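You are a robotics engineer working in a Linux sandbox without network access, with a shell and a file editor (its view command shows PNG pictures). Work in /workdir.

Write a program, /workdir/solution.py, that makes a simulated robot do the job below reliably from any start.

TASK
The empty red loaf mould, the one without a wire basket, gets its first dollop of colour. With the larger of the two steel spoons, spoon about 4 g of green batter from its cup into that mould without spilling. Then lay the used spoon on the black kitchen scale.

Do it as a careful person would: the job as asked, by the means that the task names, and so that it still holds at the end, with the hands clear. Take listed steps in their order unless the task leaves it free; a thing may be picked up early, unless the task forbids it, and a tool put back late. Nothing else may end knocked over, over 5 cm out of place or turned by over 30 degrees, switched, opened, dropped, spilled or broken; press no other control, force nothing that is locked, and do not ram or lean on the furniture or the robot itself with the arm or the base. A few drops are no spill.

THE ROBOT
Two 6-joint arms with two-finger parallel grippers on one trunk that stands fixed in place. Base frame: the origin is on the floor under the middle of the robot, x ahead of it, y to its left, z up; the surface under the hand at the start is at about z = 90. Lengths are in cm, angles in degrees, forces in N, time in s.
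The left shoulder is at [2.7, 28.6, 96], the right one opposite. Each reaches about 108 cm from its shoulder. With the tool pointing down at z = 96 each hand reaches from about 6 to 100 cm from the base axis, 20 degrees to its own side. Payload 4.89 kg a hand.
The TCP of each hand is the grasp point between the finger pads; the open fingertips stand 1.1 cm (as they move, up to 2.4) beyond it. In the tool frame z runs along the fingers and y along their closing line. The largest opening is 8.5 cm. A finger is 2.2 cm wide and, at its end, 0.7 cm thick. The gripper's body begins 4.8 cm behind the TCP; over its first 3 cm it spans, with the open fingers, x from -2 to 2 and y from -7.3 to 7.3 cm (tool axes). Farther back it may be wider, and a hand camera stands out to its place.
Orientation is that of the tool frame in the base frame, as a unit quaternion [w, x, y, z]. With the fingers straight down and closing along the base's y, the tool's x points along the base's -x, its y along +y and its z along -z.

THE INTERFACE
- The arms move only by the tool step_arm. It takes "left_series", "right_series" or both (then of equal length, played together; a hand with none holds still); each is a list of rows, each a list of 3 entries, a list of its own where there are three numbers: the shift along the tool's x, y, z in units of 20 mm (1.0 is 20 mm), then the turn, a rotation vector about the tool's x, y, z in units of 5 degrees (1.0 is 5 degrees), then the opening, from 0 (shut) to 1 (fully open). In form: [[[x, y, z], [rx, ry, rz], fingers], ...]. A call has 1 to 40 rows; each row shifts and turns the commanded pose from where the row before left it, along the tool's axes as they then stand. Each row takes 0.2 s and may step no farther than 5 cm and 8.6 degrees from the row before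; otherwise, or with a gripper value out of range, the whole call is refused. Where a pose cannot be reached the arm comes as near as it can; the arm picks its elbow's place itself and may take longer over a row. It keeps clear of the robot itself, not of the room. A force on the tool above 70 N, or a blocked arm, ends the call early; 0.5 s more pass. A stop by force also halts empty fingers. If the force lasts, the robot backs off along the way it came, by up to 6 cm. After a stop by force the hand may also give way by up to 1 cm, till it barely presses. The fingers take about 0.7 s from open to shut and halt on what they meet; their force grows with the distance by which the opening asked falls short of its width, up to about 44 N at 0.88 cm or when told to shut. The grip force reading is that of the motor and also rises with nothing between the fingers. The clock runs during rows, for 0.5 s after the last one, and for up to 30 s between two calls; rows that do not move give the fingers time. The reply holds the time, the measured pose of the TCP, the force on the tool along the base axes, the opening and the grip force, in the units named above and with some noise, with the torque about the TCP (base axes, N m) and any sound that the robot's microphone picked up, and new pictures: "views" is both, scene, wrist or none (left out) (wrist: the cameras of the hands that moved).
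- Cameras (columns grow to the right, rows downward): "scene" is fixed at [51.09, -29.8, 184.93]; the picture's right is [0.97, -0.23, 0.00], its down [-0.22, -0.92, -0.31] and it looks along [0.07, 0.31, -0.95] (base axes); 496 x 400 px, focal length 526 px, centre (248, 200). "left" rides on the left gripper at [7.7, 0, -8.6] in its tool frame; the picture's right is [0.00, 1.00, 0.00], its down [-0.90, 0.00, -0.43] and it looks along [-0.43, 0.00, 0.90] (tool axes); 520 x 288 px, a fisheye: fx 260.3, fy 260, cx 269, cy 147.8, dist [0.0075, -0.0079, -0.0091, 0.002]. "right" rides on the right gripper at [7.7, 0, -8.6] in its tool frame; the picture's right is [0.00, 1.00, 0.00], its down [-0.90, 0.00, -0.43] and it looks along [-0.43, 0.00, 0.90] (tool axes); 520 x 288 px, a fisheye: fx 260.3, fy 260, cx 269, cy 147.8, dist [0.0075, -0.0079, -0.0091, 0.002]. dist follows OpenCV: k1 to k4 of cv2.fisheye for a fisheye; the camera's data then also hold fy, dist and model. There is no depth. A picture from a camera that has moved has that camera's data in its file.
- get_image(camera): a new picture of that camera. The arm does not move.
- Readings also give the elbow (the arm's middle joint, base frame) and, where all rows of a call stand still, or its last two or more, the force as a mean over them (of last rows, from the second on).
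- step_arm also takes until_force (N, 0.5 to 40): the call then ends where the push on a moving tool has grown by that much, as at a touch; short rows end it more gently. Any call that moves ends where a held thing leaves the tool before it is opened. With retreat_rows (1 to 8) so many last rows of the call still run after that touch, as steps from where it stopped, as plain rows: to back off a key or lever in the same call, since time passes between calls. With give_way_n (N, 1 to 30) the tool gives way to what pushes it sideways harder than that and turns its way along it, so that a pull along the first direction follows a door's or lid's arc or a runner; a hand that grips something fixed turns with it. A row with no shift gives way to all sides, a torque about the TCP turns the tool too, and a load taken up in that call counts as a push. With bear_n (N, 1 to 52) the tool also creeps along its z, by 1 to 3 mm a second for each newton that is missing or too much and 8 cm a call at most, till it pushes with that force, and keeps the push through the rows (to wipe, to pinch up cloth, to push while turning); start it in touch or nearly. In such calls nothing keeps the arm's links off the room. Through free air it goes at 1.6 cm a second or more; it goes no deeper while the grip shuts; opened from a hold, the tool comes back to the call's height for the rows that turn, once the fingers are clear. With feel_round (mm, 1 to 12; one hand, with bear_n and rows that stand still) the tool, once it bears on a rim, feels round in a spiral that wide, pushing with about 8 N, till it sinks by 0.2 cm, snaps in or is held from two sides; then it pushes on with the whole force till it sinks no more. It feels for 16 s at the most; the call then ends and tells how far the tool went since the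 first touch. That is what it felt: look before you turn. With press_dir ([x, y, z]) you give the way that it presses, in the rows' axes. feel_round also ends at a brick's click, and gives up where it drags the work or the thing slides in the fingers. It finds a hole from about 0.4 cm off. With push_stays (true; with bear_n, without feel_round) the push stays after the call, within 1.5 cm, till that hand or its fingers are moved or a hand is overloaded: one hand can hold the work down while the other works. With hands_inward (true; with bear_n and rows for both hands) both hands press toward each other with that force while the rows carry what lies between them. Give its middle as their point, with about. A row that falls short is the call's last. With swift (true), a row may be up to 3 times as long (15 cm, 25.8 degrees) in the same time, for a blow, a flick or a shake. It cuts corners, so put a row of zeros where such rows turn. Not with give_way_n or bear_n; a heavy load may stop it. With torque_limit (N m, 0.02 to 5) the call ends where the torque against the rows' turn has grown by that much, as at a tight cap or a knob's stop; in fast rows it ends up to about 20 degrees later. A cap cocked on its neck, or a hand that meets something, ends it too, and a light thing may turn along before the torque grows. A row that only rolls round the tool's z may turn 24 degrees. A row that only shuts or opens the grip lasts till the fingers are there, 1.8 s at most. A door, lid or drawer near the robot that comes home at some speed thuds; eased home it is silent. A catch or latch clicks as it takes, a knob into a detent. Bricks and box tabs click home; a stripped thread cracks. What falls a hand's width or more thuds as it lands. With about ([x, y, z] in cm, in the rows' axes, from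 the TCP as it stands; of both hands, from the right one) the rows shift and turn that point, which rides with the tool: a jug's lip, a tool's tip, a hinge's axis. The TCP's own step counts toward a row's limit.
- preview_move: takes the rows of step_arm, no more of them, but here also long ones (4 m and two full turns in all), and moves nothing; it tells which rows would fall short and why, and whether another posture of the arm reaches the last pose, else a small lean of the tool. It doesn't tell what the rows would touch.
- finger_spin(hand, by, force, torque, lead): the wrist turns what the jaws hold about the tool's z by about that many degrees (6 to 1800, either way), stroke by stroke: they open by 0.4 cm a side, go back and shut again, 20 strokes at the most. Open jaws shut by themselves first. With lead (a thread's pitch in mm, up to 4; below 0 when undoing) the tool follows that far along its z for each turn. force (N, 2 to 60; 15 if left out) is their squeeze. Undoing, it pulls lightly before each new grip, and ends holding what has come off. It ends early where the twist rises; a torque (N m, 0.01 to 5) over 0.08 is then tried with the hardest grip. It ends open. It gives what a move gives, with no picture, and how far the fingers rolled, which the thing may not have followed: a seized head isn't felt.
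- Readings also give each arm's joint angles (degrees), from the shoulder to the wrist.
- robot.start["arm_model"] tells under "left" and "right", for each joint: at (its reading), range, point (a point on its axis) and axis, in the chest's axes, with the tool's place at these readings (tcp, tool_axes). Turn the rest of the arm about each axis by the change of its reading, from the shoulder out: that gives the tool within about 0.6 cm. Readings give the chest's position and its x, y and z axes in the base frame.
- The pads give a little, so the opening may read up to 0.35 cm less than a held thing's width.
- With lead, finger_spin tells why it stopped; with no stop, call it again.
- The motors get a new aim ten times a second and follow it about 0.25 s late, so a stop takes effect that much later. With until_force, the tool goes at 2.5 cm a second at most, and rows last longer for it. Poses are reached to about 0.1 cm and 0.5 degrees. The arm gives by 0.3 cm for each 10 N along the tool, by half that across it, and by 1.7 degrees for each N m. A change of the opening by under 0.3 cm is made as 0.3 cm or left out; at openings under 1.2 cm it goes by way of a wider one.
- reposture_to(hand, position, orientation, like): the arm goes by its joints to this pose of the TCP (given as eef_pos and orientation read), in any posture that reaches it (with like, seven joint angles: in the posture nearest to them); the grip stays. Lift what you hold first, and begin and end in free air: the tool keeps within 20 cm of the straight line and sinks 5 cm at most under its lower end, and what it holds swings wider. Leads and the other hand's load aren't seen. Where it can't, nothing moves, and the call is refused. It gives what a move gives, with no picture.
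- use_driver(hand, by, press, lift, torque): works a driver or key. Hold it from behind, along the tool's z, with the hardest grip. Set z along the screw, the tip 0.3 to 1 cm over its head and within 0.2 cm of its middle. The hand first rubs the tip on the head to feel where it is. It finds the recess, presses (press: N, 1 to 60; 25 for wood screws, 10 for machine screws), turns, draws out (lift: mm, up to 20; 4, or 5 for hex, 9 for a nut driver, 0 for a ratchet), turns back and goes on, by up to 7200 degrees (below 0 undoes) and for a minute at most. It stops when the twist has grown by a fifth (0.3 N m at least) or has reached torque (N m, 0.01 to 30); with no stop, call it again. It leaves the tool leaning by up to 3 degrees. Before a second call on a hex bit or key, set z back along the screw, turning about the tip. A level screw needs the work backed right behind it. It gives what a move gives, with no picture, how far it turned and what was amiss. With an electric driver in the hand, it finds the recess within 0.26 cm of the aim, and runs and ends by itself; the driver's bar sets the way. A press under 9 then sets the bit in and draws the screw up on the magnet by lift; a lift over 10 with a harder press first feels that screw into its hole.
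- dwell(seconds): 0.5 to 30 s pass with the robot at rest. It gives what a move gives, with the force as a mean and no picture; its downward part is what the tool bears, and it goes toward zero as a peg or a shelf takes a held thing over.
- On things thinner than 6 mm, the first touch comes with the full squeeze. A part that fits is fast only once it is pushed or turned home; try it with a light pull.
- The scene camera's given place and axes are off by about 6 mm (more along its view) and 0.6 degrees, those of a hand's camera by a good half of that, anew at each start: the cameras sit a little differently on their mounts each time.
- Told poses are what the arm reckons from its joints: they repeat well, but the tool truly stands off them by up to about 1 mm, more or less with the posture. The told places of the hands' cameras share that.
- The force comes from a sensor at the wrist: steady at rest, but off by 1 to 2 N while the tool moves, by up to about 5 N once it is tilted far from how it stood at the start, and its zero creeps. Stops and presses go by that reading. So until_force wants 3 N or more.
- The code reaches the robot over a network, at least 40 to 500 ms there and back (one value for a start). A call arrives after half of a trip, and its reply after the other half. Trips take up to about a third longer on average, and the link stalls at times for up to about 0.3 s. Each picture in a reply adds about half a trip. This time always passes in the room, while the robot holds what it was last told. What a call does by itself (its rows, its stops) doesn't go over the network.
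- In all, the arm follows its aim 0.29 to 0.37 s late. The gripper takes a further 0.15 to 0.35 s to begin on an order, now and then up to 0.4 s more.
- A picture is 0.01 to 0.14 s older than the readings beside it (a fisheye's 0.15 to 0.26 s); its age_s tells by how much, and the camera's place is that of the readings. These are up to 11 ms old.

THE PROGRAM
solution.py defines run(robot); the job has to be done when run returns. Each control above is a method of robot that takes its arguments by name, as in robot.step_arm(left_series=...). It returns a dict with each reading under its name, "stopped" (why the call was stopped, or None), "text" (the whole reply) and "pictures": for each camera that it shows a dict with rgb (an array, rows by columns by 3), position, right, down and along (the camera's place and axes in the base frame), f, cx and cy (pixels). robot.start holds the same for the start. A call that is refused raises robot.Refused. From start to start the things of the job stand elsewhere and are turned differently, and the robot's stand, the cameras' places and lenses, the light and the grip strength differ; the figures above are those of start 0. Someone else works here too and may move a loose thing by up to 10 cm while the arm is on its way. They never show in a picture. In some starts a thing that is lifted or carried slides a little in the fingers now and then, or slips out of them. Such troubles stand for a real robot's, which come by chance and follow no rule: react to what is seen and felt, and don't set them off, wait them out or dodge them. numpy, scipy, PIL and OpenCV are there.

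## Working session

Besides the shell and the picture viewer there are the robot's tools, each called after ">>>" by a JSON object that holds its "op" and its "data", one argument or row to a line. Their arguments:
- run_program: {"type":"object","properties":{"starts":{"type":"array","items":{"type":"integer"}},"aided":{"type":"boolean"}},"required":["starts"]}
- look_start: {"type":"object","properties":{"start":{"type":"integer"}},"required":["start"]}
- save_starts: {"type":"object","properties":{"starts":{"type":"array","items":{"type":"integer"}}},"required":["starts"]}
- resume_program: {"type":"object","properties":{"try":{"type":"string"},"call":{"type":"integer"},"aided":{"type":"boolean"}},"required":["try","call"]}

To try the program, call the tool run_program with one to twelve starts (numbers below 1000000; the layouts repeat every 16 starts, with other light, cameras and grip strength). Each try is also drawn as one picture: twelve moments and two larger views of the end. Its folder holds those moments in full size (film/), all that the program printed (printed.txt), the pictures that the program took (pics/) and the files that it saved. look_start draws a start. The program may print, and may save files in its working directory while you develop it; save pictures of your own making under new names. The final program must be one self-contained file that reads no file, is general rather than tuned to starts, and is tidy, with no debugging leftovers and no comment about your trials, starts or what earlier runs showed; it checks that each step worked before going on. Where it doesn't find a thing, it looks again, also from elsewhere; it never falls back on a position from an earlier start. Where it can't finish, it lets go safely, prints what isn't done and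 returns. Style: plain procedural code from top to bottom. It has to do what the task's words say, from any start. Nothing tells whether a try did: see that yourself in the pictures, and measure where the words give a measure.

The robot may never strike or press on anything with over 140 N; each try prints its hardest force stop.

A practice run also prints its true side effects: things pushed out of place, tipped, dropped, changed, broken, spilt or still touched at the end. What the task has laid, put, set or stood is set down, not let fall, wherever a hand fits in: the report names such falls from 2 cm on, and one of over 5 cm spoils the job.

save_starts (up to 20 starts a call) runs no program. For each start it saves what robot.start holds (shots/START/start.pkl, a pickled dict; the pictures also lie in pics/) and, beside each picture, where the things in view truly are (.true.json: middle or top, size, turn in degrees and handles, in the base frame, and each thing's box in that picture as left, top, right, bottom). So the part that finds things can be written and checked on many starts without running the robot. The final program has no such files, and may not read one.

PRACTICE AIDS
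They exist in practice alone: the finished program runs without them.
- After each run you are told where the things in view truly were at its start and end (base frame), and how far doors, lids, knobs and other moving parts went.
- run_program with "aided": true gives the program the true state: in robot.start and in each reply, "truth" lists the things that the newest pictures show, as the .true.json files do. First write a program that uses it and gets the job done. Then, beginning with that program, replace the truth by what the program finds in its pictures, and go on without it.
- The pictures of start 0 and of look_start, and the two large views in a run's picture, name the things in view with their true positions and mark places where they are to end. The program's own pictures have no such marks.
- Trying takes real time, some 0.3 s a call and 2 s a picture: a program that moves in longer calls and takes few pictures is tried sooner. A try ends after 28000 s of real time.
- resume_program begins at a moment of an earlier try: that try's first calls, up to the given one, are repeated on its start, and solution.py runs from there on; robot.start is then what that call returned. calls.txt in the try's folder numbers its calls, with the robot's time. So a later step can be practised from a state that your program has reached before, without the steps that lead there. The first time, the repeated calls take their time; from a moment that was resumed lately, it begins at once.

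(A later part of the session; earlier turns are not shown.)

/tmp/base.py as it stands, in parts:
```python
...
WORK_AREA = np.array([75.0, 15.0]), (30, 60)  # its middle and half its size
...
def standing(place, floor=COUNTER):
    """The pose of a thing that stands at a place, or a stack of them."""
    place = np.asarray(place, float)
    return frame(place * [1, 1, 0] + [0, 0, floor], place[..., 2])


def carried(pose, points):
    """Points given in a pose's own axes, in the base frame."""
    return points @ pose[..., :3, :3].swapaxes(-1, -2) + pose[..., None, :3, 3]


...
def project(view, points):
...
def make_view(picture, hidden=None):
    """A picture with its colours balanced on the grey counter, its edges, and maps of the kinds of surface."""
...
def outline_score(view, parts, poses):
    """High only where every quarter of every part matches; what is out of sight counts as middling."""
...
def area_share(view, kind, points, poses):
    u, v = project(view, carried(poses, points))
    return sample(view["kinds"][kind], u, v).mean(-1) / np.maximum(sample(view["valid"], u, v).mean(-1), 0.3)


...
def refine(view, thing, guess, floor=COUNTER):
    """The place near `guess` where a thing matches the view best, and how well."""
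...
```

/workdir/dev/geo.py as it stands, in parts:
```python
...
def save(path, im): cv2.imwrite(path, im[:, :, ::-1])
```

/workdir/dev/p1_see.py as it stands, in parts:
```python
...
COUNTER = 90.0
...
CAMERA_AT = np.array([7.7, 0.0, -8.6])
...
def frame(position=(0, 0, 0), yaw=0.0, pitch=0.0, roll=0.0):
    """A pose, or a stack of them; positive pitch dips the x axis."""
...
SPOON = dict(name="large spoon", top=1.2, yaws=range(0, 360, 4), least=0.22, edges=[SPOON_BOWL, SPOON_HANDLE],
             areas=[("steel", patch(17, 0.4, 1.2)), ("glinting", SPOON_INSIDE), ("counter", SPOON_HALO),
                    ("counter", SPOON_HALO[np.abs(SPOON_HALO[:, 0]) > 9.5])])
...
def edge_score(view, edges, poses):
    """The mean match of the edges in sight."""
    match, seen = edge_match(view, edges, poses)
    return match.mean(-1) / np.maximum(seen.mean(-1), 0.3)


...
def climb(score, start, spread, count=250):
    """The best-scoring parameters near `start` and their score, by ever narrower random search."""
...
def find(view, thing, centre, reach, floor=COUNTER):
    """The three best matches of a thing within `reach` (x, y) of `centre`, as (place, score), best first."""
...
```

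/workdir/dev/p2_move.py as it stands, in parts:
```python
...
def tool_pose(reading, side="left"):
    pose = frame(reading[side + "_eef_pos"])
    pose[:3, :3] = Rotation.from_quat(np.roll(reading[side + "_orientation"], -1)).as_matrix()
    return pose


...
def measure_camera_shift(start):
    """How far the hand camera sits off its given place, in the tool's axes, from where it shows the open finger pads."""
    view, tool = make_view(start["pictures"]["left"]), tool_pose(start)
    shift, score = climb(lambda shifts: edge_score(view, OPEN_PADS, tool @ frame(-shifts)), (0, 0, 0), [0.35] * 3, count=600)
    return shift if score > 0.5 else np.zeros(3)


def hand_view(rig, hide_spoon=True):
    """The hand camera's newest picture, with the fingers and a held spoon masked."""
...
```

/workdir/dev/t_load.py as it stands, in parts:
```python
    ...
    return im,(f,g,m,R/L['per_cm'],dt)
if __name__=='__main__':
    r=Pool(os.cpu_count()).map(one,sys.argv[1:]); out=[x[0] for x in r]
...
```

View /workdir/v/s110b.png

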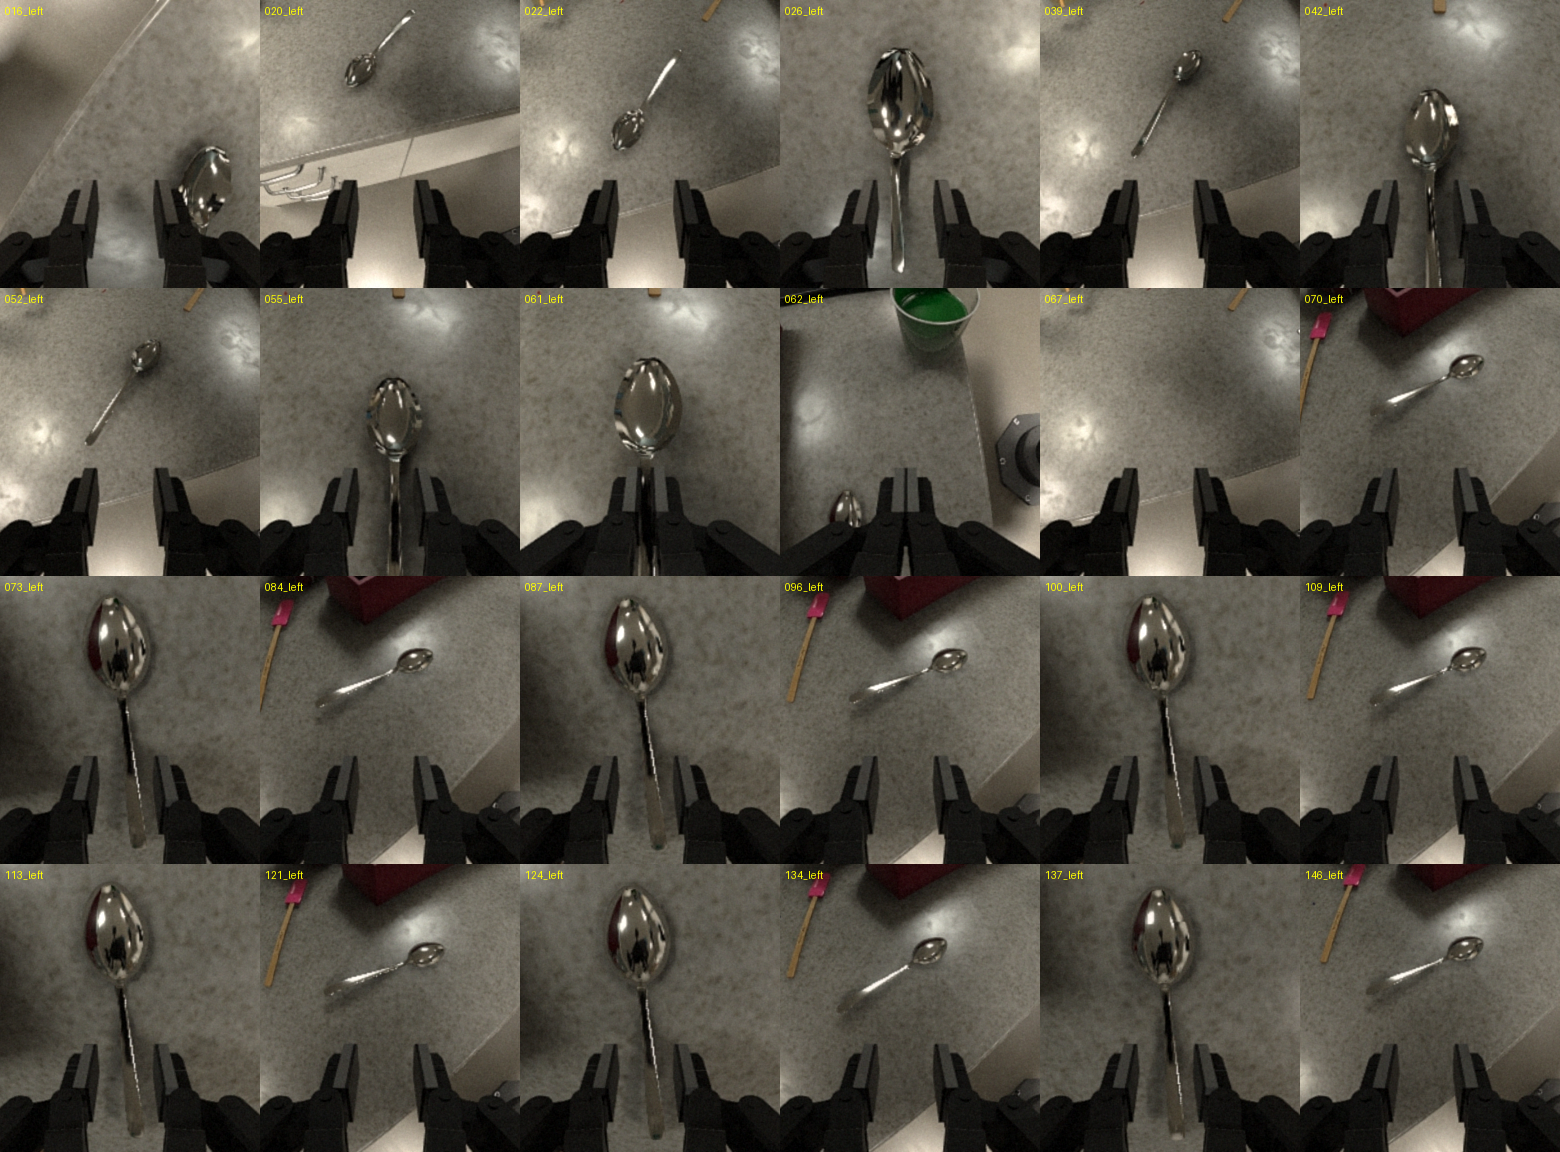

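```bash
cd /workdir; for d in runs/0*; do n=$(grep -c "slipped out" $d/printed.txt 2>/dev/null); [ "${n:-0}" -gt 0 ] && echo "$(basename $d) slips=$n end: $(grep -E 'Giving up|The batter is in' $d/printed.txt | tail -1 | cut -c1-70)"; done; ls runs | wc -l; cat dev/dbg.py; cat dev/build.sh; ls dev
```

```text
011_start5 slips=1 end: 
012_start24 slips=3 end: 
015_start29 slips=2 end: load 1.94; load 0.00; load 0.00; load 0.00; load 0.00; load 0.00; load
015_start32 slips=1 end: The batter is in the mould and the spoon lies on the scale.
015_start33 slips=1 end: load 0.00; The batter is in the mould and the spoon lies on the scale.
015_start38 slips=3 end: Giving up: the large spoon was not found
015_start39 slips=1 end: The batter is in the mould and the spoon lies on the scale.
015_start5 slips=4 end: load 0.00; The batter is in the mould and the spoon lies on the scale.
019_start47 slips=4 end: tilt 22 load 0.00; tilt 30 load 0.00; tilt 37 load 0.00; tilt 30 load 
021_start2 slips=1 end: h 7.0: 2.49>2.46>0.0; 2.54>2.23>0.0; 3.17>3.15>0.0; 3.67>3.52>0.0; 2.5
024_start10 slips=4 end: load 0.00; The batter is in the mould and the spoon lies on the scale.
024_start20 slips=2 end: load 0.00; The batter is in the mould and the spoon lies on the scale.
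024_start4 slips=1 end: load 0.00; The batter is in the mould and the spoon lies on the scale.
028_start23 slips=1 end: 
029_start107 slips=1 end: The batter is in the mould and the spoon lies on the scale.
029_start108 slips=2 end: The batter is in the mould and the spoon lies on the scale.
029_start110 slips=9 end: Giving up: the large spoon was not found
114


# ---- debug
import pickle, time as _time
np.set_printoptions(precision=2, suppress=True, linewidth=200)
_N = {'large spoon': 'spoon', 'cup of green batter': 'cup of green batter', 'empty mould': 'empty loaf mould', 'kitchen scale': 'kitchen scale'}
_n = [0]
def _truth(rig, name):
    return next((t for t in rig["now"].get("truth") or [] if t["name"] == _N.get(name, name)), None)
def _dump(rig, tag, **kw):
    _n[0] += 1
    pickle.dump(dict({k: v for k, v in rig.items() if k != "robot"}, **kw), open(f"d{_n[0]:02d}_{tag}.pkl", "wb"))
def _err(rig, thing, place):
    t = _truth(rig, thing["name"])
    if not t: return ""
    per = 360 if thing["name"] == "large spoon" else 1 if thing is CUP else 90
    return "err %s %.1f tilt %s" % (place[:2] - t["centre"][:2], (place[2] - t["yaw"] + per / 2) % per - per / 2, t.get("tilt"))
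_find, _still, _move, _climb, _setup = find, still_there, move, climb, set_up
_rig, _last = {}, [0]
def climb(*a, **k):
    r = _climb(*a, **k); _last[0] = r; return r
def find(view, thing, *a, **k):
    r = _find(view, thing, *a, **k); rig = _rig.get("r")
    hand = "dist" in view
    _log("find", "hand" if hand else "scene", thing["name"], r[0][0], "%.2f" % r[0][1], "next %.2f" % r[1][1], _err(rig, thing, r[0][0]) if hand else "")
    if hand: _dump(rig, "find_" + thing["name"].split()[-1], spot=a[0])
    return r
def still_there(rig, thing, least):
    _dump(rig, "near_" + thing["name"].split()[-1])
    r = _still(rig, thing, least)
    _log("near", thing["name"], _last[0][0], "%.2f" % _last[0][1], _err(rig, thing, _last[0][0]))
    return r
def move(rig, targets, **k):
    _rig["r"] = rig
    try:
        return _move(rig, targets, **k)
    finally:
        n = rig["now"]
        if n["stopped"] or k.get("until_force") or not targets:
            _log("  t", n["t"], np.array(n["left_eef_pos"]), "open", n["left_opening"], n["left_gripper_force"], "F", n["left_contact_force"], str(n["stopped"])[:60])
def set_up(robot):
    r = _setup(robot); _log("shift", r["camera_shift"]); return r

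def _log(*a):
    open("log.txt", "a").write(" ".join(map(str, a)) + "\n")
_mh, _ml = measure_hold, measure_load
def measure_hold(rig):
    _dump(rig, "hold")
    r = _mh(rig); t = _truth(rig, "spoon"); P = tool_pose(rig["now"]) @ rig["hold"]
    _log("hold t", rig["now"]["t"], r, rig["slip"], "%.2f" % _fits[-1], "open", rig["now"]["left_opening"], *(("centre err", carried(P, np.array([[0, 0, .9]]))[0] - t["centre"], "tilt", t["tilt"], "est %.0f" % np.degrees(np.arccos(P[2, 2]))) if t else ()))
    return r
def measure_load(rig):
    _dump(rig, "load")
    r = _ml(rig); _log("load %.2f" % r, "%.2f" % _fits[-1]); print("load %.2f" % r, end="; "); return r
_fits = []
def climb(*a, **k):
    r = _climb(*a, **k); _last[0] = r; _hist.append(r[1]); _fits.append(max(_hist[-4:])); return r
_hist = []
_dm, _sd = dollop_in_mould, set_down
def dollop_in_mould(rig):
    r = _dm(rig); _dump(rig, "dollop"); _log("dollop", r, rig["now"]["t"]); return r
def set_down(rig, target):
    _log("set_down", target[:3, 3], "lean %.0f" % np.degrees(np.arccos(-target[2, 2]))); return _sd(rig, target)
_ps = 0
#!/bin/bash
# usage: build.sh [extra files]
cd /workdir; cat dev/p1_see.py dev/p2_move.py dev/p3_job.py "$@" > solution.py; python3 -c "import ast;ast.parse(open('solution.py').read())"
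build.sh
crop.py
dbg.py
e1.py
e2.py
e3.py
e4.py
e5.py
e6.py
e7.py
fake.py
geo.py
k1.py
lib.py
mock.py
mont.py
mosaic.py
p1_see.py
p2_move.py
p3_job.py
see.py
t_dip.py
t_dip2.py
t_far.py
t_fing.py
t_hold.py
t_hold2.py
t_hold3.py
t_level.py
t_load.py
t_load0.py
t_load2.py
t_load3.py
t_near.py
t_near2.py
t_plan.py
t_plan2.py
t_scene.py
t_tmpl.py
t_tune.py
truths.py
v_dump.py
v_false.py
v_level.py
v_loads.py
v_sp.py
x1.py
x2.py
x3.py
x4.py
x5.py
x6.py
x7.py
x8.py
x9.py
```

```bash
cd /workdir; cat dev/lib.py; cat runs/029_start110/pics/073_left.json; ls runs/029_start110/pics | head -12; cat dev/mock.py; cat dev/x9.py | head -60
```

```text
import numpy as np, cv2, pickle
from scipy.spatial.transform import Rotation as Rot

CAM_AT = np.array([7.7, 0, -8.6])
UP = np.array([0., 0, 1])

def unit(v):
    v = np.asarray(v, float); return v / np.linalg.norm(v)

def pose_of(r, hand):
    w, x, y, z = r[hand + "_orientation"]
    return np.array(r[hand + "_eef_pos"], float), Rot.from_quat([x, y, z, w]).as_matrix()

def heading(yaw):
    return np.array([np.cos(np.radians(yaw)), np.sin(np.radians(yaw)), 0.])

def tool_axes(yaw, lean):
    """Fingers lean by `lean` from straight down toward heading yaw; tool +x (camera) on that side."""
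    d = heading(yaw); a = np.radians(lean)
    z = d * np.sin(a) - UP * np.cos(a)
    x = d * np.cos(a) + UP * np.sin(a)
    return np.column_stack([x, np.cross(z, x), z])

def rows_to(p, R, targets, grip, step=4.0, turn=7.5):
    rows = []
    for q, S in targets:
        q = np.asarray(q, float)
        rv = Rot.from_matrix(R.T @ S).as_rotvec()
        n = max(1, int(np.ceil(max(np.linalg.norm(q - p) / step, np.degrees(np.linalg.norm(rv)) / turn))))
        d = (q - p) / n
        for i in range(n):
            rows.append([list(map(float, R.T @ d / 2)), list(map(float, np.degrees(rv) / n / 5)), float(grip)])
            R = R @ Rot.from_rotvec(rv / n).as_matrix()
        p = q
    return rows

class S: pass
st = S()

def go(robot, hand, targets, grip, step=4.0, turn=7.5, hold=0, views=None, **kw):
    p, R = pose_of(st.r, hand)
    rows = rows_to(p, R, targets, grip, step, turn) + [[[0, 0, 0], [0, 0, 0], grip]] * hold
    for i in range(0, len(rows), 40):
        a = {hand + "_series": rows[i:i + 40]}
        if views and i + 40 >= len(rows): a["views"] = views
        st.r = robot.step_arm(**a, **kw)
        if st.r["stopped"]:
            print("STOPPED", st.r["stopped"]); break
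    p, R = pose_of(st.r, hand)
    q, Sx = targets[-1]
    if not getattr(st, "quiet", 0): print(hand, "at", p.round(2), "err", (p - q).round(2), np.degrees(Rot.from_matrix(R.T @ Sx).as_rotvec()).round(1), "F", st.r[hand + "_contact_force"], "open", st.r[hand + "_opening"], "J", st.r[hand + "_joint angles"], "t", st.r["t"])
    return st.r

def thing(r, name):
    for t in r["truth"]:
        if t["name"] == name: return t

LEAN = 35.0
GRIP_S = -3.0
BOWL_S, BOWL_Z = 6.45, 1.65
TIP = 2.4

def spoon_axes(yaw, pitch, roll=0):
    return Rot.from_euler("ZYX", [yaw, pitch, roll], degrees=True).as_matrix()

def grasp_in_spoon(lean=LEAN, s=GRIP_S, gap=0.2):
    R = tool_axes(0, lean)
    tip = np.array([s - BOWL_S, 0, gap + 1.1 * np.sin(np.radians(abs(lean))) - BOWL_Z])
    return tip - TIP * R[:, 2], R

def tool_for(bowl, yaw, pitch, roll=0, G=None):
    g, Rg = G if G is not None else grasp_in_spoon()
    A = spoon_axes(yaw, pitch, roll)
    return np.asarray(bowl, float) + A @ g, A @ Rg

def cam_pose(cam, yaw, pitch_down, flip=False):
    a = heading(yaw) * np.cos(np.radians(pitch_down)) - UP * np.sin(np.radians(pitch_down))
    up = heading(yaw) * np.sin(np.radians(pitch_down)) + UP * np.cos(np.radians(pitch_down))
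    if flip: up = -up
    z = 0.903 * a + 0.43 * up
    x = -0.43 * a + 0.903 * up
    z = unit(z); x = unit(x - z * (x @ z))
    R = np.column_stack([x, np.cross(z, x), z])
    return np.asarray(cam) - R @ CAM_AT, R

def glide(a, b, n):
    a, b = np.array(a, float), np.array(b, float)
    return [tool_for(v[:3], *v[3:]) for v in (a + (b - a) * (i + 1) / n for i in range(n))]

def pick_aided(robot):
    p, R = pose_of(st.r, "left")
    for k in range(4):
        sp = thing(st.r, "spoon")
        c, yaw = np.array(sp["centre"]), sp["yaw"]
        bowl = c + heading(yaw) * BOWL_S; bowl[2] = 90 + BOWL_Z
        q, Rg = tool_for(bowl, yaw, 0)
        if k == 0:
            go(robot, "left", [(np.array([q[0], q[1], 115]), tool_axes(-100, 0)), (q + [0, 0, 10], Rg)], 0.35, views="both")
        else:
            go(robot, "left", [(q + [0, 0, 2], Rg)], 0.35, views="wrist")
            if thing(st.r, "spoon")["centre"] == sp["centre"]: break
    r = go(robot, "left", [(q - [0, 0, 0.6], Rg)], 0.35, step=0.3, until_force=4)
    p, R = pose_of(r, "left")
    print("touch", p - q)
    r = go(robot, "left", [(q, Rg)], 0.35)
    r = go(robot, "left", [(q, Rg)], 0.0, hold=4, views="wrist")
    print(r["left_gripper_force"], thing(r, "spoon"))
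    r = go(robot, "left", [(q + [0, 0, 15], Rg)], 0.0, step=2, views="wrist")
    print(r["left_gripper_force"], thing(r, "spoon"))
    return bowl + [0, 0, 15], yaw

MOVING = [0, 1, 3, 4, 5, 6]
def arm_of(start, hand):
    m = start["arm_model"][hand]
    C = np.array(start["chest axes"]).T; c = np.array(start["chest position"])
    return dict(at=np.array(m["at"])[MOVING], range=np.array(m["range"])[MOVING], point=np.array(m["point"])[MOVING] @ C.T + c,
                axis=np.array([unit(a) for a in np.array(m["axis"])[MOVING] @ C.T]), tcp=C @ m["tcp"] + c, tool=C @ np.array(m["tool_axes"]).T)

def forward(arm, q):
    turns = Rot.from_rotvec(arm["axis"] * np.radians(q - arm["at"])[:, None]).as_matrix()
    R, t, pts, axs = np.eye(3), np.zeros(3), [], []
    for p, a, T in zip(arm["point"], arm["axis"], turns):
        pts.append(R @ p + t); axs.append(R @ a)
        t = t + R @ (p - T @ p); R = R @ T
    return R @ arm["tcp"] + t, R @ arm["tool"], np.array(pts), np.array(axs)

def inverse(arm, q, p, R):
    q = np.array(q, float)
    for _ in range(25):
        tcp, T, pts, axs = forward(arm, q)
        e = np.r_[p - tcp, 20 * Rot.from_matrix(R @ T.T).as_rotvec()]
        if np.abs(e).max() < 0.03: return q
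        J = np.vstack([np.cross(axs, tcp - pts).T, 20 * axs.T])
        dq = np.degrees(np.linalg.solve(J.T @ J + 0.2 * np.eye(6), J.T @ e))
        q = q + dq * min(1, 20 / np.abs(dq).max())
    return None
{"position": [72.42, 12.37, 104.5], "right": [-0.9576, 0.2881, 0.0], "down": [0.2596, 0.8631, 0.4332], "along": [0.1247, 0.4148, -0.9013], "f": 260.3, "cx": 269.0, "cy": 147.8, "fy": 260.0, "dist": [0.0075, -0.0079, -0.0091, 0.002], "model": "fisheye", "age_s": 0.251}000_left.json
000_left.png
000_right.json
000_right.png
000_scene.json
000_scene.png
002_scene.json
002_scene.png
003_left.json
003_left.png
005_scene.json
005_scene.png
"""kinematic mock: python3 dev/mock.py starts... ; runs solution.py with the seeing replaced by truth"""
import sys, pickle, os
sys.path.insert(0,'/workdir/dev'); from truths import truths
os.chdir('/workdir'); src=open(os.environ.get('SRC','solution.py')).read()
def one(s, slip=0.0, seed=0):
    G={}; exec(src,G); np=G['np']; Rot=G['Rotation']; frame=G['frame']; carried=G['carried']
    d=pickle.load(open(f'shots/{s}/start.pkl','rb')); T=truths(s); g=np.random.default_rng(seed)
    P=lambda n,a=0:np.array([*T[n]['centre'][:2],T[n]['yaw']+a],float)
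    true={'cup of green batter':P('cup of green batter'),'empty mould':P('empty loaf mould'),'kitchen scale':P('kitchen scale',90),'large spoon':P('spoon')}
    arm=G['arm_model'](d); S=dict(tool=G['tool_pose'](d),open=8.5,held=None,t=0,calls=0,worst=(99,0),spoon=G['standing'](true['large spoon']),unreach=0)
    class R:
        start=d
        class Refused(Exception): pass
        def reply(self,stopped=None):
            j=G['joints_for'](arm,S['tool'])
            if j is None: S['unreach']+=1
            else: S['j']=np.insert(j,2,0)
            q=np.roll(Rot.from_matrix(S['tool'][:3,:3]).as_quat(),1); pic=dict(d['pictures']['left']); Rm=S['tool'][:3,:3]
            pic.update(position=carried(S['tool'],np.array([[7.7,0,-8.6]]))[0],right=Rm@[0,1,0],down=Rm@[-.9,0,-.43],along=Rm@[-.43,0,.9])
            return dict(d,t=round(S['t'],1),left_eef_pos=S['tool'][:3,3].tolist(),left_orientation=q.tolist(),left_opening=S['open'],stopped=stopped,pictures=dict(left=pic,scene=d['pictures']['scene']),**{'left_joint angles':list(S.get('j',d['left_joint angles']))})
        def get_image(self,camera): return d
        def dwell(self,seconds): return self.reply()
        def step_arm(self,left_series=None,right_series=None,until_force=None,views=None):
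            S['calls']+=1; S['t']+=.7; assert 1<=len(left_series)<=40
            for sh,tu,f in left_series:
                assert np.linalg.norm(sh)*2<=5 and np.linalg.norm(tu)*5<=8.6 and 0<=f<=1
                m=frame(np.array(sh)*2); m[:3,:3]=Rot.from_rotvec(np.array(tu)*5,degrees=True).as_matrix(); S['tool']=S['tool']@m; S['t']+=.2
                tips=carried(S['tool'],np.array([[x,0,2.4] for x in (-1.1,1.1)]))
                if f>0:
                    if S['held'] is not None: sp=S['tool']@S['held']; true['large spoon']=np.array([*sp[:2,3],np.degrees(np.arctan2(sp[1,0],sp[0,0]))]); S['spoon']=sp
                    S['held']=None; S['open']=f*8.5
                elif S['open']>1.2: S['held']=np.linalg.inv(S['tool'])@S['spoon']; S['open']=.64
                rig=dict(arm=arm,places=true,hold=S['held']); c=G['clearance'](rig,S['tool'])
                if c<S['worst'][0]: S['worst']=(round(c,1),round(S['t']))
                if S['held'] is not None and g.random()<slip and (G['distances_beside'](rig,tips).min()>15):
                    sp=S['tool']@S['held']; true['large spoon']=np.array([*sp[:2,3],np.degrees(np.arctan2(sp[1,0],sp[0,0]))])+g.normal(size=3)*[2,2,15]; S['spoon']=G['standing'](true['large spoon']); S['held']=None; S['open']=0; return self.reply('left')
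                floor=91.8 if np.linalg.norm(tips[0,:2]-true['kitchen scale'][:2])<11 else 90
                if until_force and tips[:,2].min()<floor+.05: return self.reply('touch')
            return self.reply()
    def wrap(name,f):
        old=G[name]
        def new(*a,**k):
            if s==STARTS[0] and name not in S: S[name]=1; old(*a,**k)
            return f(*a,**k)
        G[name]=new
    def find(view,thing,centre,reach,floor=90):
        p=true[thing['name']]; return [(p.copy(),.6 if (np.abs(p[:2]-centre[:2])<reach).all() else .05)]+[(p+9,.01)]*2
    loads=iter([6,2.5,4.1]+[0]*99)
    wrap('find',find); wrap('still_there',lambda *a:True); wrap('measure_hold',lambda *a:True); wrap('measure_load',lambda *a:next(loads)); wrap('dollop_in_mould',lambda *a:True)
    out=[]; G['print']=lambda *a,**k:out.append(' '.join(map(str,a))[:45]); os.chdir('/tmp'); G['run'](R()); os.chdir('/workdir')
    print(s,'t %.0f'%S['t'],'calls',S['calls'],'worst',S['worst'],'unreach',S['unreach'],'end',(true['large spoon']-true['kitchen scale']).round(1),[o for o in out if not o.startswith('The ')], out[-1][:10])
STARTS=[int(a) for a in sys.argv[1:]]
for s in STARTS: one(s,float(os.environ.get('SLIP',0)),s)


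def K(*keys): return [(n, a, h, p, 0) for n, a, h, p in keys]
EMPTY = K((8, 0, 13.5, 56), (10, 0, 13.5, 56))
EXP = dict(
    A=[K((7, -0.2, 11.5, 45), (3, 0.3, 8.4, 53), (5, 0.3, 8.4, 53), (2, 0.9, 7.5, 52), (3, 1, 6.7, 50), (3, 1, 6.7, 50), (1, 0.8, 7.8, 48), (1, 0.1, 8.8, 42), (3, -0.5, 11.2, 21))],
    B=[K((7, -0.3, 13.5, 48), (4, 0.6, 9.3, 56), (4, 0.6, 9.3, 56), (3, 1.15, 6.4, 56), (3, 1.15, 6.4, 56), (1, 0.95, 7.7, 52), (1, 0.3, 8.8, 45), (4, -0.5, 11.4, 17))])
def scoop(rig):
    for i in range(12):
        v = "BAB"[i % 3]
        def options(rig, keys):
            cup = rig["places"][CUP["name"]]
            for turn in (0, -15, 12, -30, -45, -60) if v == 'A' else (-45, -30, -60, -15, 0):
                yield standing([*cup[:2], working_yaw(rig, cup) + turn]), [OVER_CUP, *keys, OVER_CUP]
        if i: move(rig, sum(plan_stroke(rig, options(rig, EMPTY)), []))
        legs = hover_over(rig, CUP, options, EXP[v][0])
        c0 = np.array(_truth(rig, "cup of green batter")["centre"][:2])
        move(rig, sum(legs, []), look=True)
        d = np.linalg.norm(np.array(_truth(rig, "cup of green batter")["centre"][:2]) - c0)
        measure_hold(rig); _dump(rig, "load"); print(v + "%.1f" % _ml(rig) + ("!%.1f" % d if d > 0.25 else ""), end=" ")
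def run(robot):
    rig = set_up(robot)
    for attempt in range(5):
        try:
            if attempt: back_off(rig)
            for thing in (SCALE, MOULD, CUP):
                if thing["name"] not in rig["places"]: locate(rig, thing)
            if rig["hold"] is None: take_spoon(rig)
            scoop(rig); return
        except Setback as s: print(s)
```

```bash
cd /workdir; cat > dev/t_over.py <<'E'
import sys, json, glob, os
os.chdir('/workdir'); exec(open('dev/p1_see.py').read()+open('dev/p2_move.py').read())
from PIL import Image
np.set_printoptions(precision=2, suppress=True, linewidth=200)
def load(run,n,opening=3.0):
    p=json.load(open(f'runs/{run}/pics/{n:03d}_left.json')); p={k:(np.array(v) if isinstance(v,list) else v) for k,v in p.items()}
    p['rgb']=np.array(Image.open(f'runs/{run}/pics/{n:03d}_left.png').convert('RGB'))
    y=p['right']; z=-0.43*p['down']+0.903*p['along']; z/=np.linalg.norm(z); y=y-z*(y@z); y/=np.linalg.norm(y); R=np.column_stack([np.cross(y,z),y,z])
    pos=p['position']-R@CAMERA_AT
    return {'pictures':{'left':p},'left_eef_pos':pos,'left_orientation':np.roll(Rotation.from_matrix(R).as_quat(),1),'left_opening':opening}
def rig_of(run):
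    return dict(camera_shift=measure_camera_shift(load(run,0)),hold=None)
def view_of(rig,run,n):
    rig['now']=load(run,n); return hand_view(rig)
if __name__=='__main__':
    run='029_start110'; rig=rig_of(run); print(rig['camera_shift'])
    edges=np.concatenate(SPOON['edges'],axis=1)
    for a,b in [(22,26),(39,42),(52,55),(70,73),(84,87),(96,100),(109,113),(121,124),(134,137),(146,149),(160,162)]:
        A,B=view_of(rig,run,a),view_of(rig,run,b); spot=tool_pose(rig['now'])[:2,3]
        place,sc=find(A,SPOON,spot,(8,8))[0]
        out=[]
        for roll,z in ((0,0),(180,1.75)):
            def score(q):
                poses=frame(q[:,:3]+[0,0,COUNTER],q[:,3],q[:,4],roll+q[:,5])
                return (edge_score(A,edges,poses)+edge_score(B,edges,poses))/2
            q,s=climb(score,[*place[:2],z,place[2],0,0],[.4,.4,.3,2,1.5,3],count=2500)
            q,s=climb(score,q,[.1,.1,.15,.5,1,3],count=1500)
            out.append(f'{q} {s:.2f}')
        print(a,b,place,'%.2f'%sc,*out)
E
OMP_NUM_THREADS=1 python3 dev/t_over.py
```

```text
[ 0.61  0.18 -0.59]
22 26 [ 72.05  52.12 135.69] 0.54 [ 72.01  51.92   0.61 134.23  -1.03  -4.61] 0.61 [ 72.24  51.88   2.69 132.6    1.49   9.34] 0.53
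39 42 [ 71.73  52.8  314.28] 0.46 [ 71.56  52.75   0.12 313.71  -1.43  -6.8 ] 0.54 [ 72.11  52.75   1.77 318.11  -1.16  -8.78] 0.46
52 55 [ 71.46  53.77 311.07] 0.28 [ 71.85  53.37   0.25 311.83   0.53   2.5 ] 0.48 [ 71.62  53.4    2.67 313.45  -4.97  -2.89] 0.49
70 73 [ 74.96  20.9  253.35] 0.44 [ 74.97  20.57  -0.9  258.32  -0.27   5.63] 0.51 [ 74.48  20.12   2.16 257.24   1.36   3.31] 0.57
84 87 [ 75.3   23.03 254.53] 0.47 [ 75.25  22.37  -0.75 254.59   1.81  -7.28] 0.58 [ 75.25  22.34   2.23 254.89   1.53   5.24] 0.64
96 100 [ 75.37  23.41 250.91] 0.43 [ 75.21  23.07  -0.62 254.06  -0.36  -0.73] 0.53 [ 75.19  22.83   2.24 255.56  -0.19  -4.43] 0.61
109 113 [ 74.9   23.71 253.21] 0.45 [ 74.77  23.15  -0.74 256.06   2.79  -4.29] 0.53 [ 74.71  23.13   2.   256.74  -0.68   1.64] 0.59
121 124 [ 74.36  24.31 249.38] 0.42 [ 74.23  23.89  -0.44 253.51   5.73   7.46] 0.55 [ 74.18  24.1    2.18 253.55  -0.83  -2.31] 0.61
134 137 [ 74.    26.99 263.76] 0.52 [ 73.77  26.36  -1.5  267.93  -0.57  -4.4 ] 0.58 [ 73.83  26.58   2.32 267.89   1.09  -4.37] 0.63
146 149 [ 73.52  27.38 256.35] 0.48 [ 73.27  27.14  -0.55 258.58   3.89  -6.19] 0.57 [ 73.37  26.77   1.82 260.69   0.46   0.15] 0.64
160 162 [ 71.3   30.01 331.64] 0.45 [ 72.04  29.35  -1.12 330.64  -1.34  -1.97] 0.56 [ 72.28  29.2    1.42 329.98  -1.79   1.98] 0.58
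```

```bash
cd /workdir; cat > dev/t_over2.py <<'E'
exec(open('/workdir/dev/t_over.py').read().split("if __name__")[0])
run='029_start110'; rig=rig_of(run)
OV=frame((0,0,1.85),roll=180); SO=dict(SPOON,top=0.7,edges=[carried(OV,p) for p in SPOON['edges']])
from PIL import ImageDraw
ims=[]
for n in [180,182,183,184,185,186,188,189,190,191,193,194,195,196,197,198,199,201,202,203,204,205]:
    A=view_of(rig,run,n); true=np.array([69.9,3.8,-130]); u,v=project(A,np.array([[69.9,3.8,91]]))
    if not(0<u[0]<520 and 0<v[0]<288): continue
    out=[]
    for T in (SPOON,SO):
        p,s=refine(A,T,true); P=standing(p)[None]
        out.append(f"{p} {s:.2f} o{outline_score(A,T['edges'],P)[0]:.2f} {np.array([area_share(A,k,q,P)[0] for k,q in T['areas']])}")
    print(n,int(u[0]),int(v[0]),*out)
    im=Image.fromarray(rig['now']['pictures']['left']['rgb']); ImageDraw.Draw(im).text((5,5),str(n),fill=(255,255,0)); ims.append(im)
W=Image.new('RGB',(1560,288*((len(ims)+2)//3)))
for i,im in enumerate(ims): W.paste(im,((i%3)*520,(i//3)*288))
W.save('v/s110c.png')
for n in (181,192):
    p=json.load(open(f'runs/{run}/pics/{n:03d}_scene.json')); p={k:(np.array(v) if isinstance(v,list) else v) for k,v in p.items()}
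    p['rgb']=np.array(Image.open(f'runs/{run}/pics/{n:03d}_scene.png').convert('RGB')); A=make_view(p)
    print(n,find(A,SPOON,*WORK_AREA), refine(A,SPOON,true))
E
OMP_NUM_THREADS=1 python3 dev/t_over2.py
```

```text
180 393 31 [  69.6     4.59 -129.54] 0.07 o0.21 [0.98 0.87 0.63 0.59] [  70.3     4.34 -131.59] 0.07 o0.39 [1.   0.69 0.56 0.49]
188 455 37 [  68.56    5.08 -127.99] 0.09 o0.27 [0.98 0.95 0.66 0.57] [  69.46    4.29 -133.61] 0.06 o0.31 [0.99 0.87 0.49 0.48]
189 318 47 [  69.31    4.62 -132.53] 0.06 o0.25 [0.99 0.98 0.55 0.47] [  69.42    3.66 -131.06] 0.11 o0.34 [1.   0.81 0.67 0.56]
190 273 80 [  70.04    4.94 -131.61] 0.20 o0.42 [0.99 0.92 0.73 0.7 ] [  70.24    4.31 -130.93] 0.31 o0.59 [1.   0.92 0.77 0.75]
191 216 249 [  70.41    4.17 -128.15] 0.04 o0.25 [0.88 0.9  0.67 0.33] [  70.37    4.26 -127.91] 0.05 o0.27 [0.88 0.88 0.66 0.33]
193 155 208 [  69.95    4.01 -131.91] 0.18 o0.41 [0.98 0.95 0.78 0.59] [  70.22    4.01 -130.75] 0.23 o0.48 [0.98 0.98 0.81 0.64]
194 159 230 [  70.35    3.27 -138.14] 0.22 o0.28 [0.99 0.95 0.86 0.99] [  70.33    3.31 -137.43] 0.24 o0.30 [0.99 0.96 0.85 0.99]
197 266 279 [  69.9    3.8 -130. ] 0.00 o0.30 [0.   0.   0.16 0.  ] [  69.9    3.8 -130. ] 0.00 o0.30 [0.   0.   0.16 0.  ]
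204 440 113 [  70.03    4.85 -131.61] 0.10 o0.25 [1.   0.95 0.72 0.61] [  70.42    4.43 -131.16] 0.19 o0.42 [1.   0.86 0.81 0.66]
205 335 240 [  69.72    3.36 -133.28] 0.16 o0.27 [0.75 0.83 0.97 0.95] [  69.74    3.44 -134.91] 0.16 o0.27 [0.74 0.86 0.97 0.94]
181 [(array([ 48.47,  38.1 , 179.78]), np.float64(0.2127434334963159)), (array([ 53.82,  42.84, 125.85]), np.float64(0.18692789981515676)), (array([ 63.6 , -27.51, 283.66]), np.float64(0.1629975910658321))] (array([  69.99,    4.31, -130.93]), np.float64(0.11982838451057214))
192 [(array([ 60.6 , -16.12, 222.59]), np.float64(0.20552740498479166)), (array([ 62.17, -18.51, 196.52]), np.float64(0.15066363290122034)), (array([ 63.62, -27.47, 283.53]), np.float64(0.14778071888733044))] (array([  70.02,    4.34, -130.55]), np.float64(0.08691887857534572))
```

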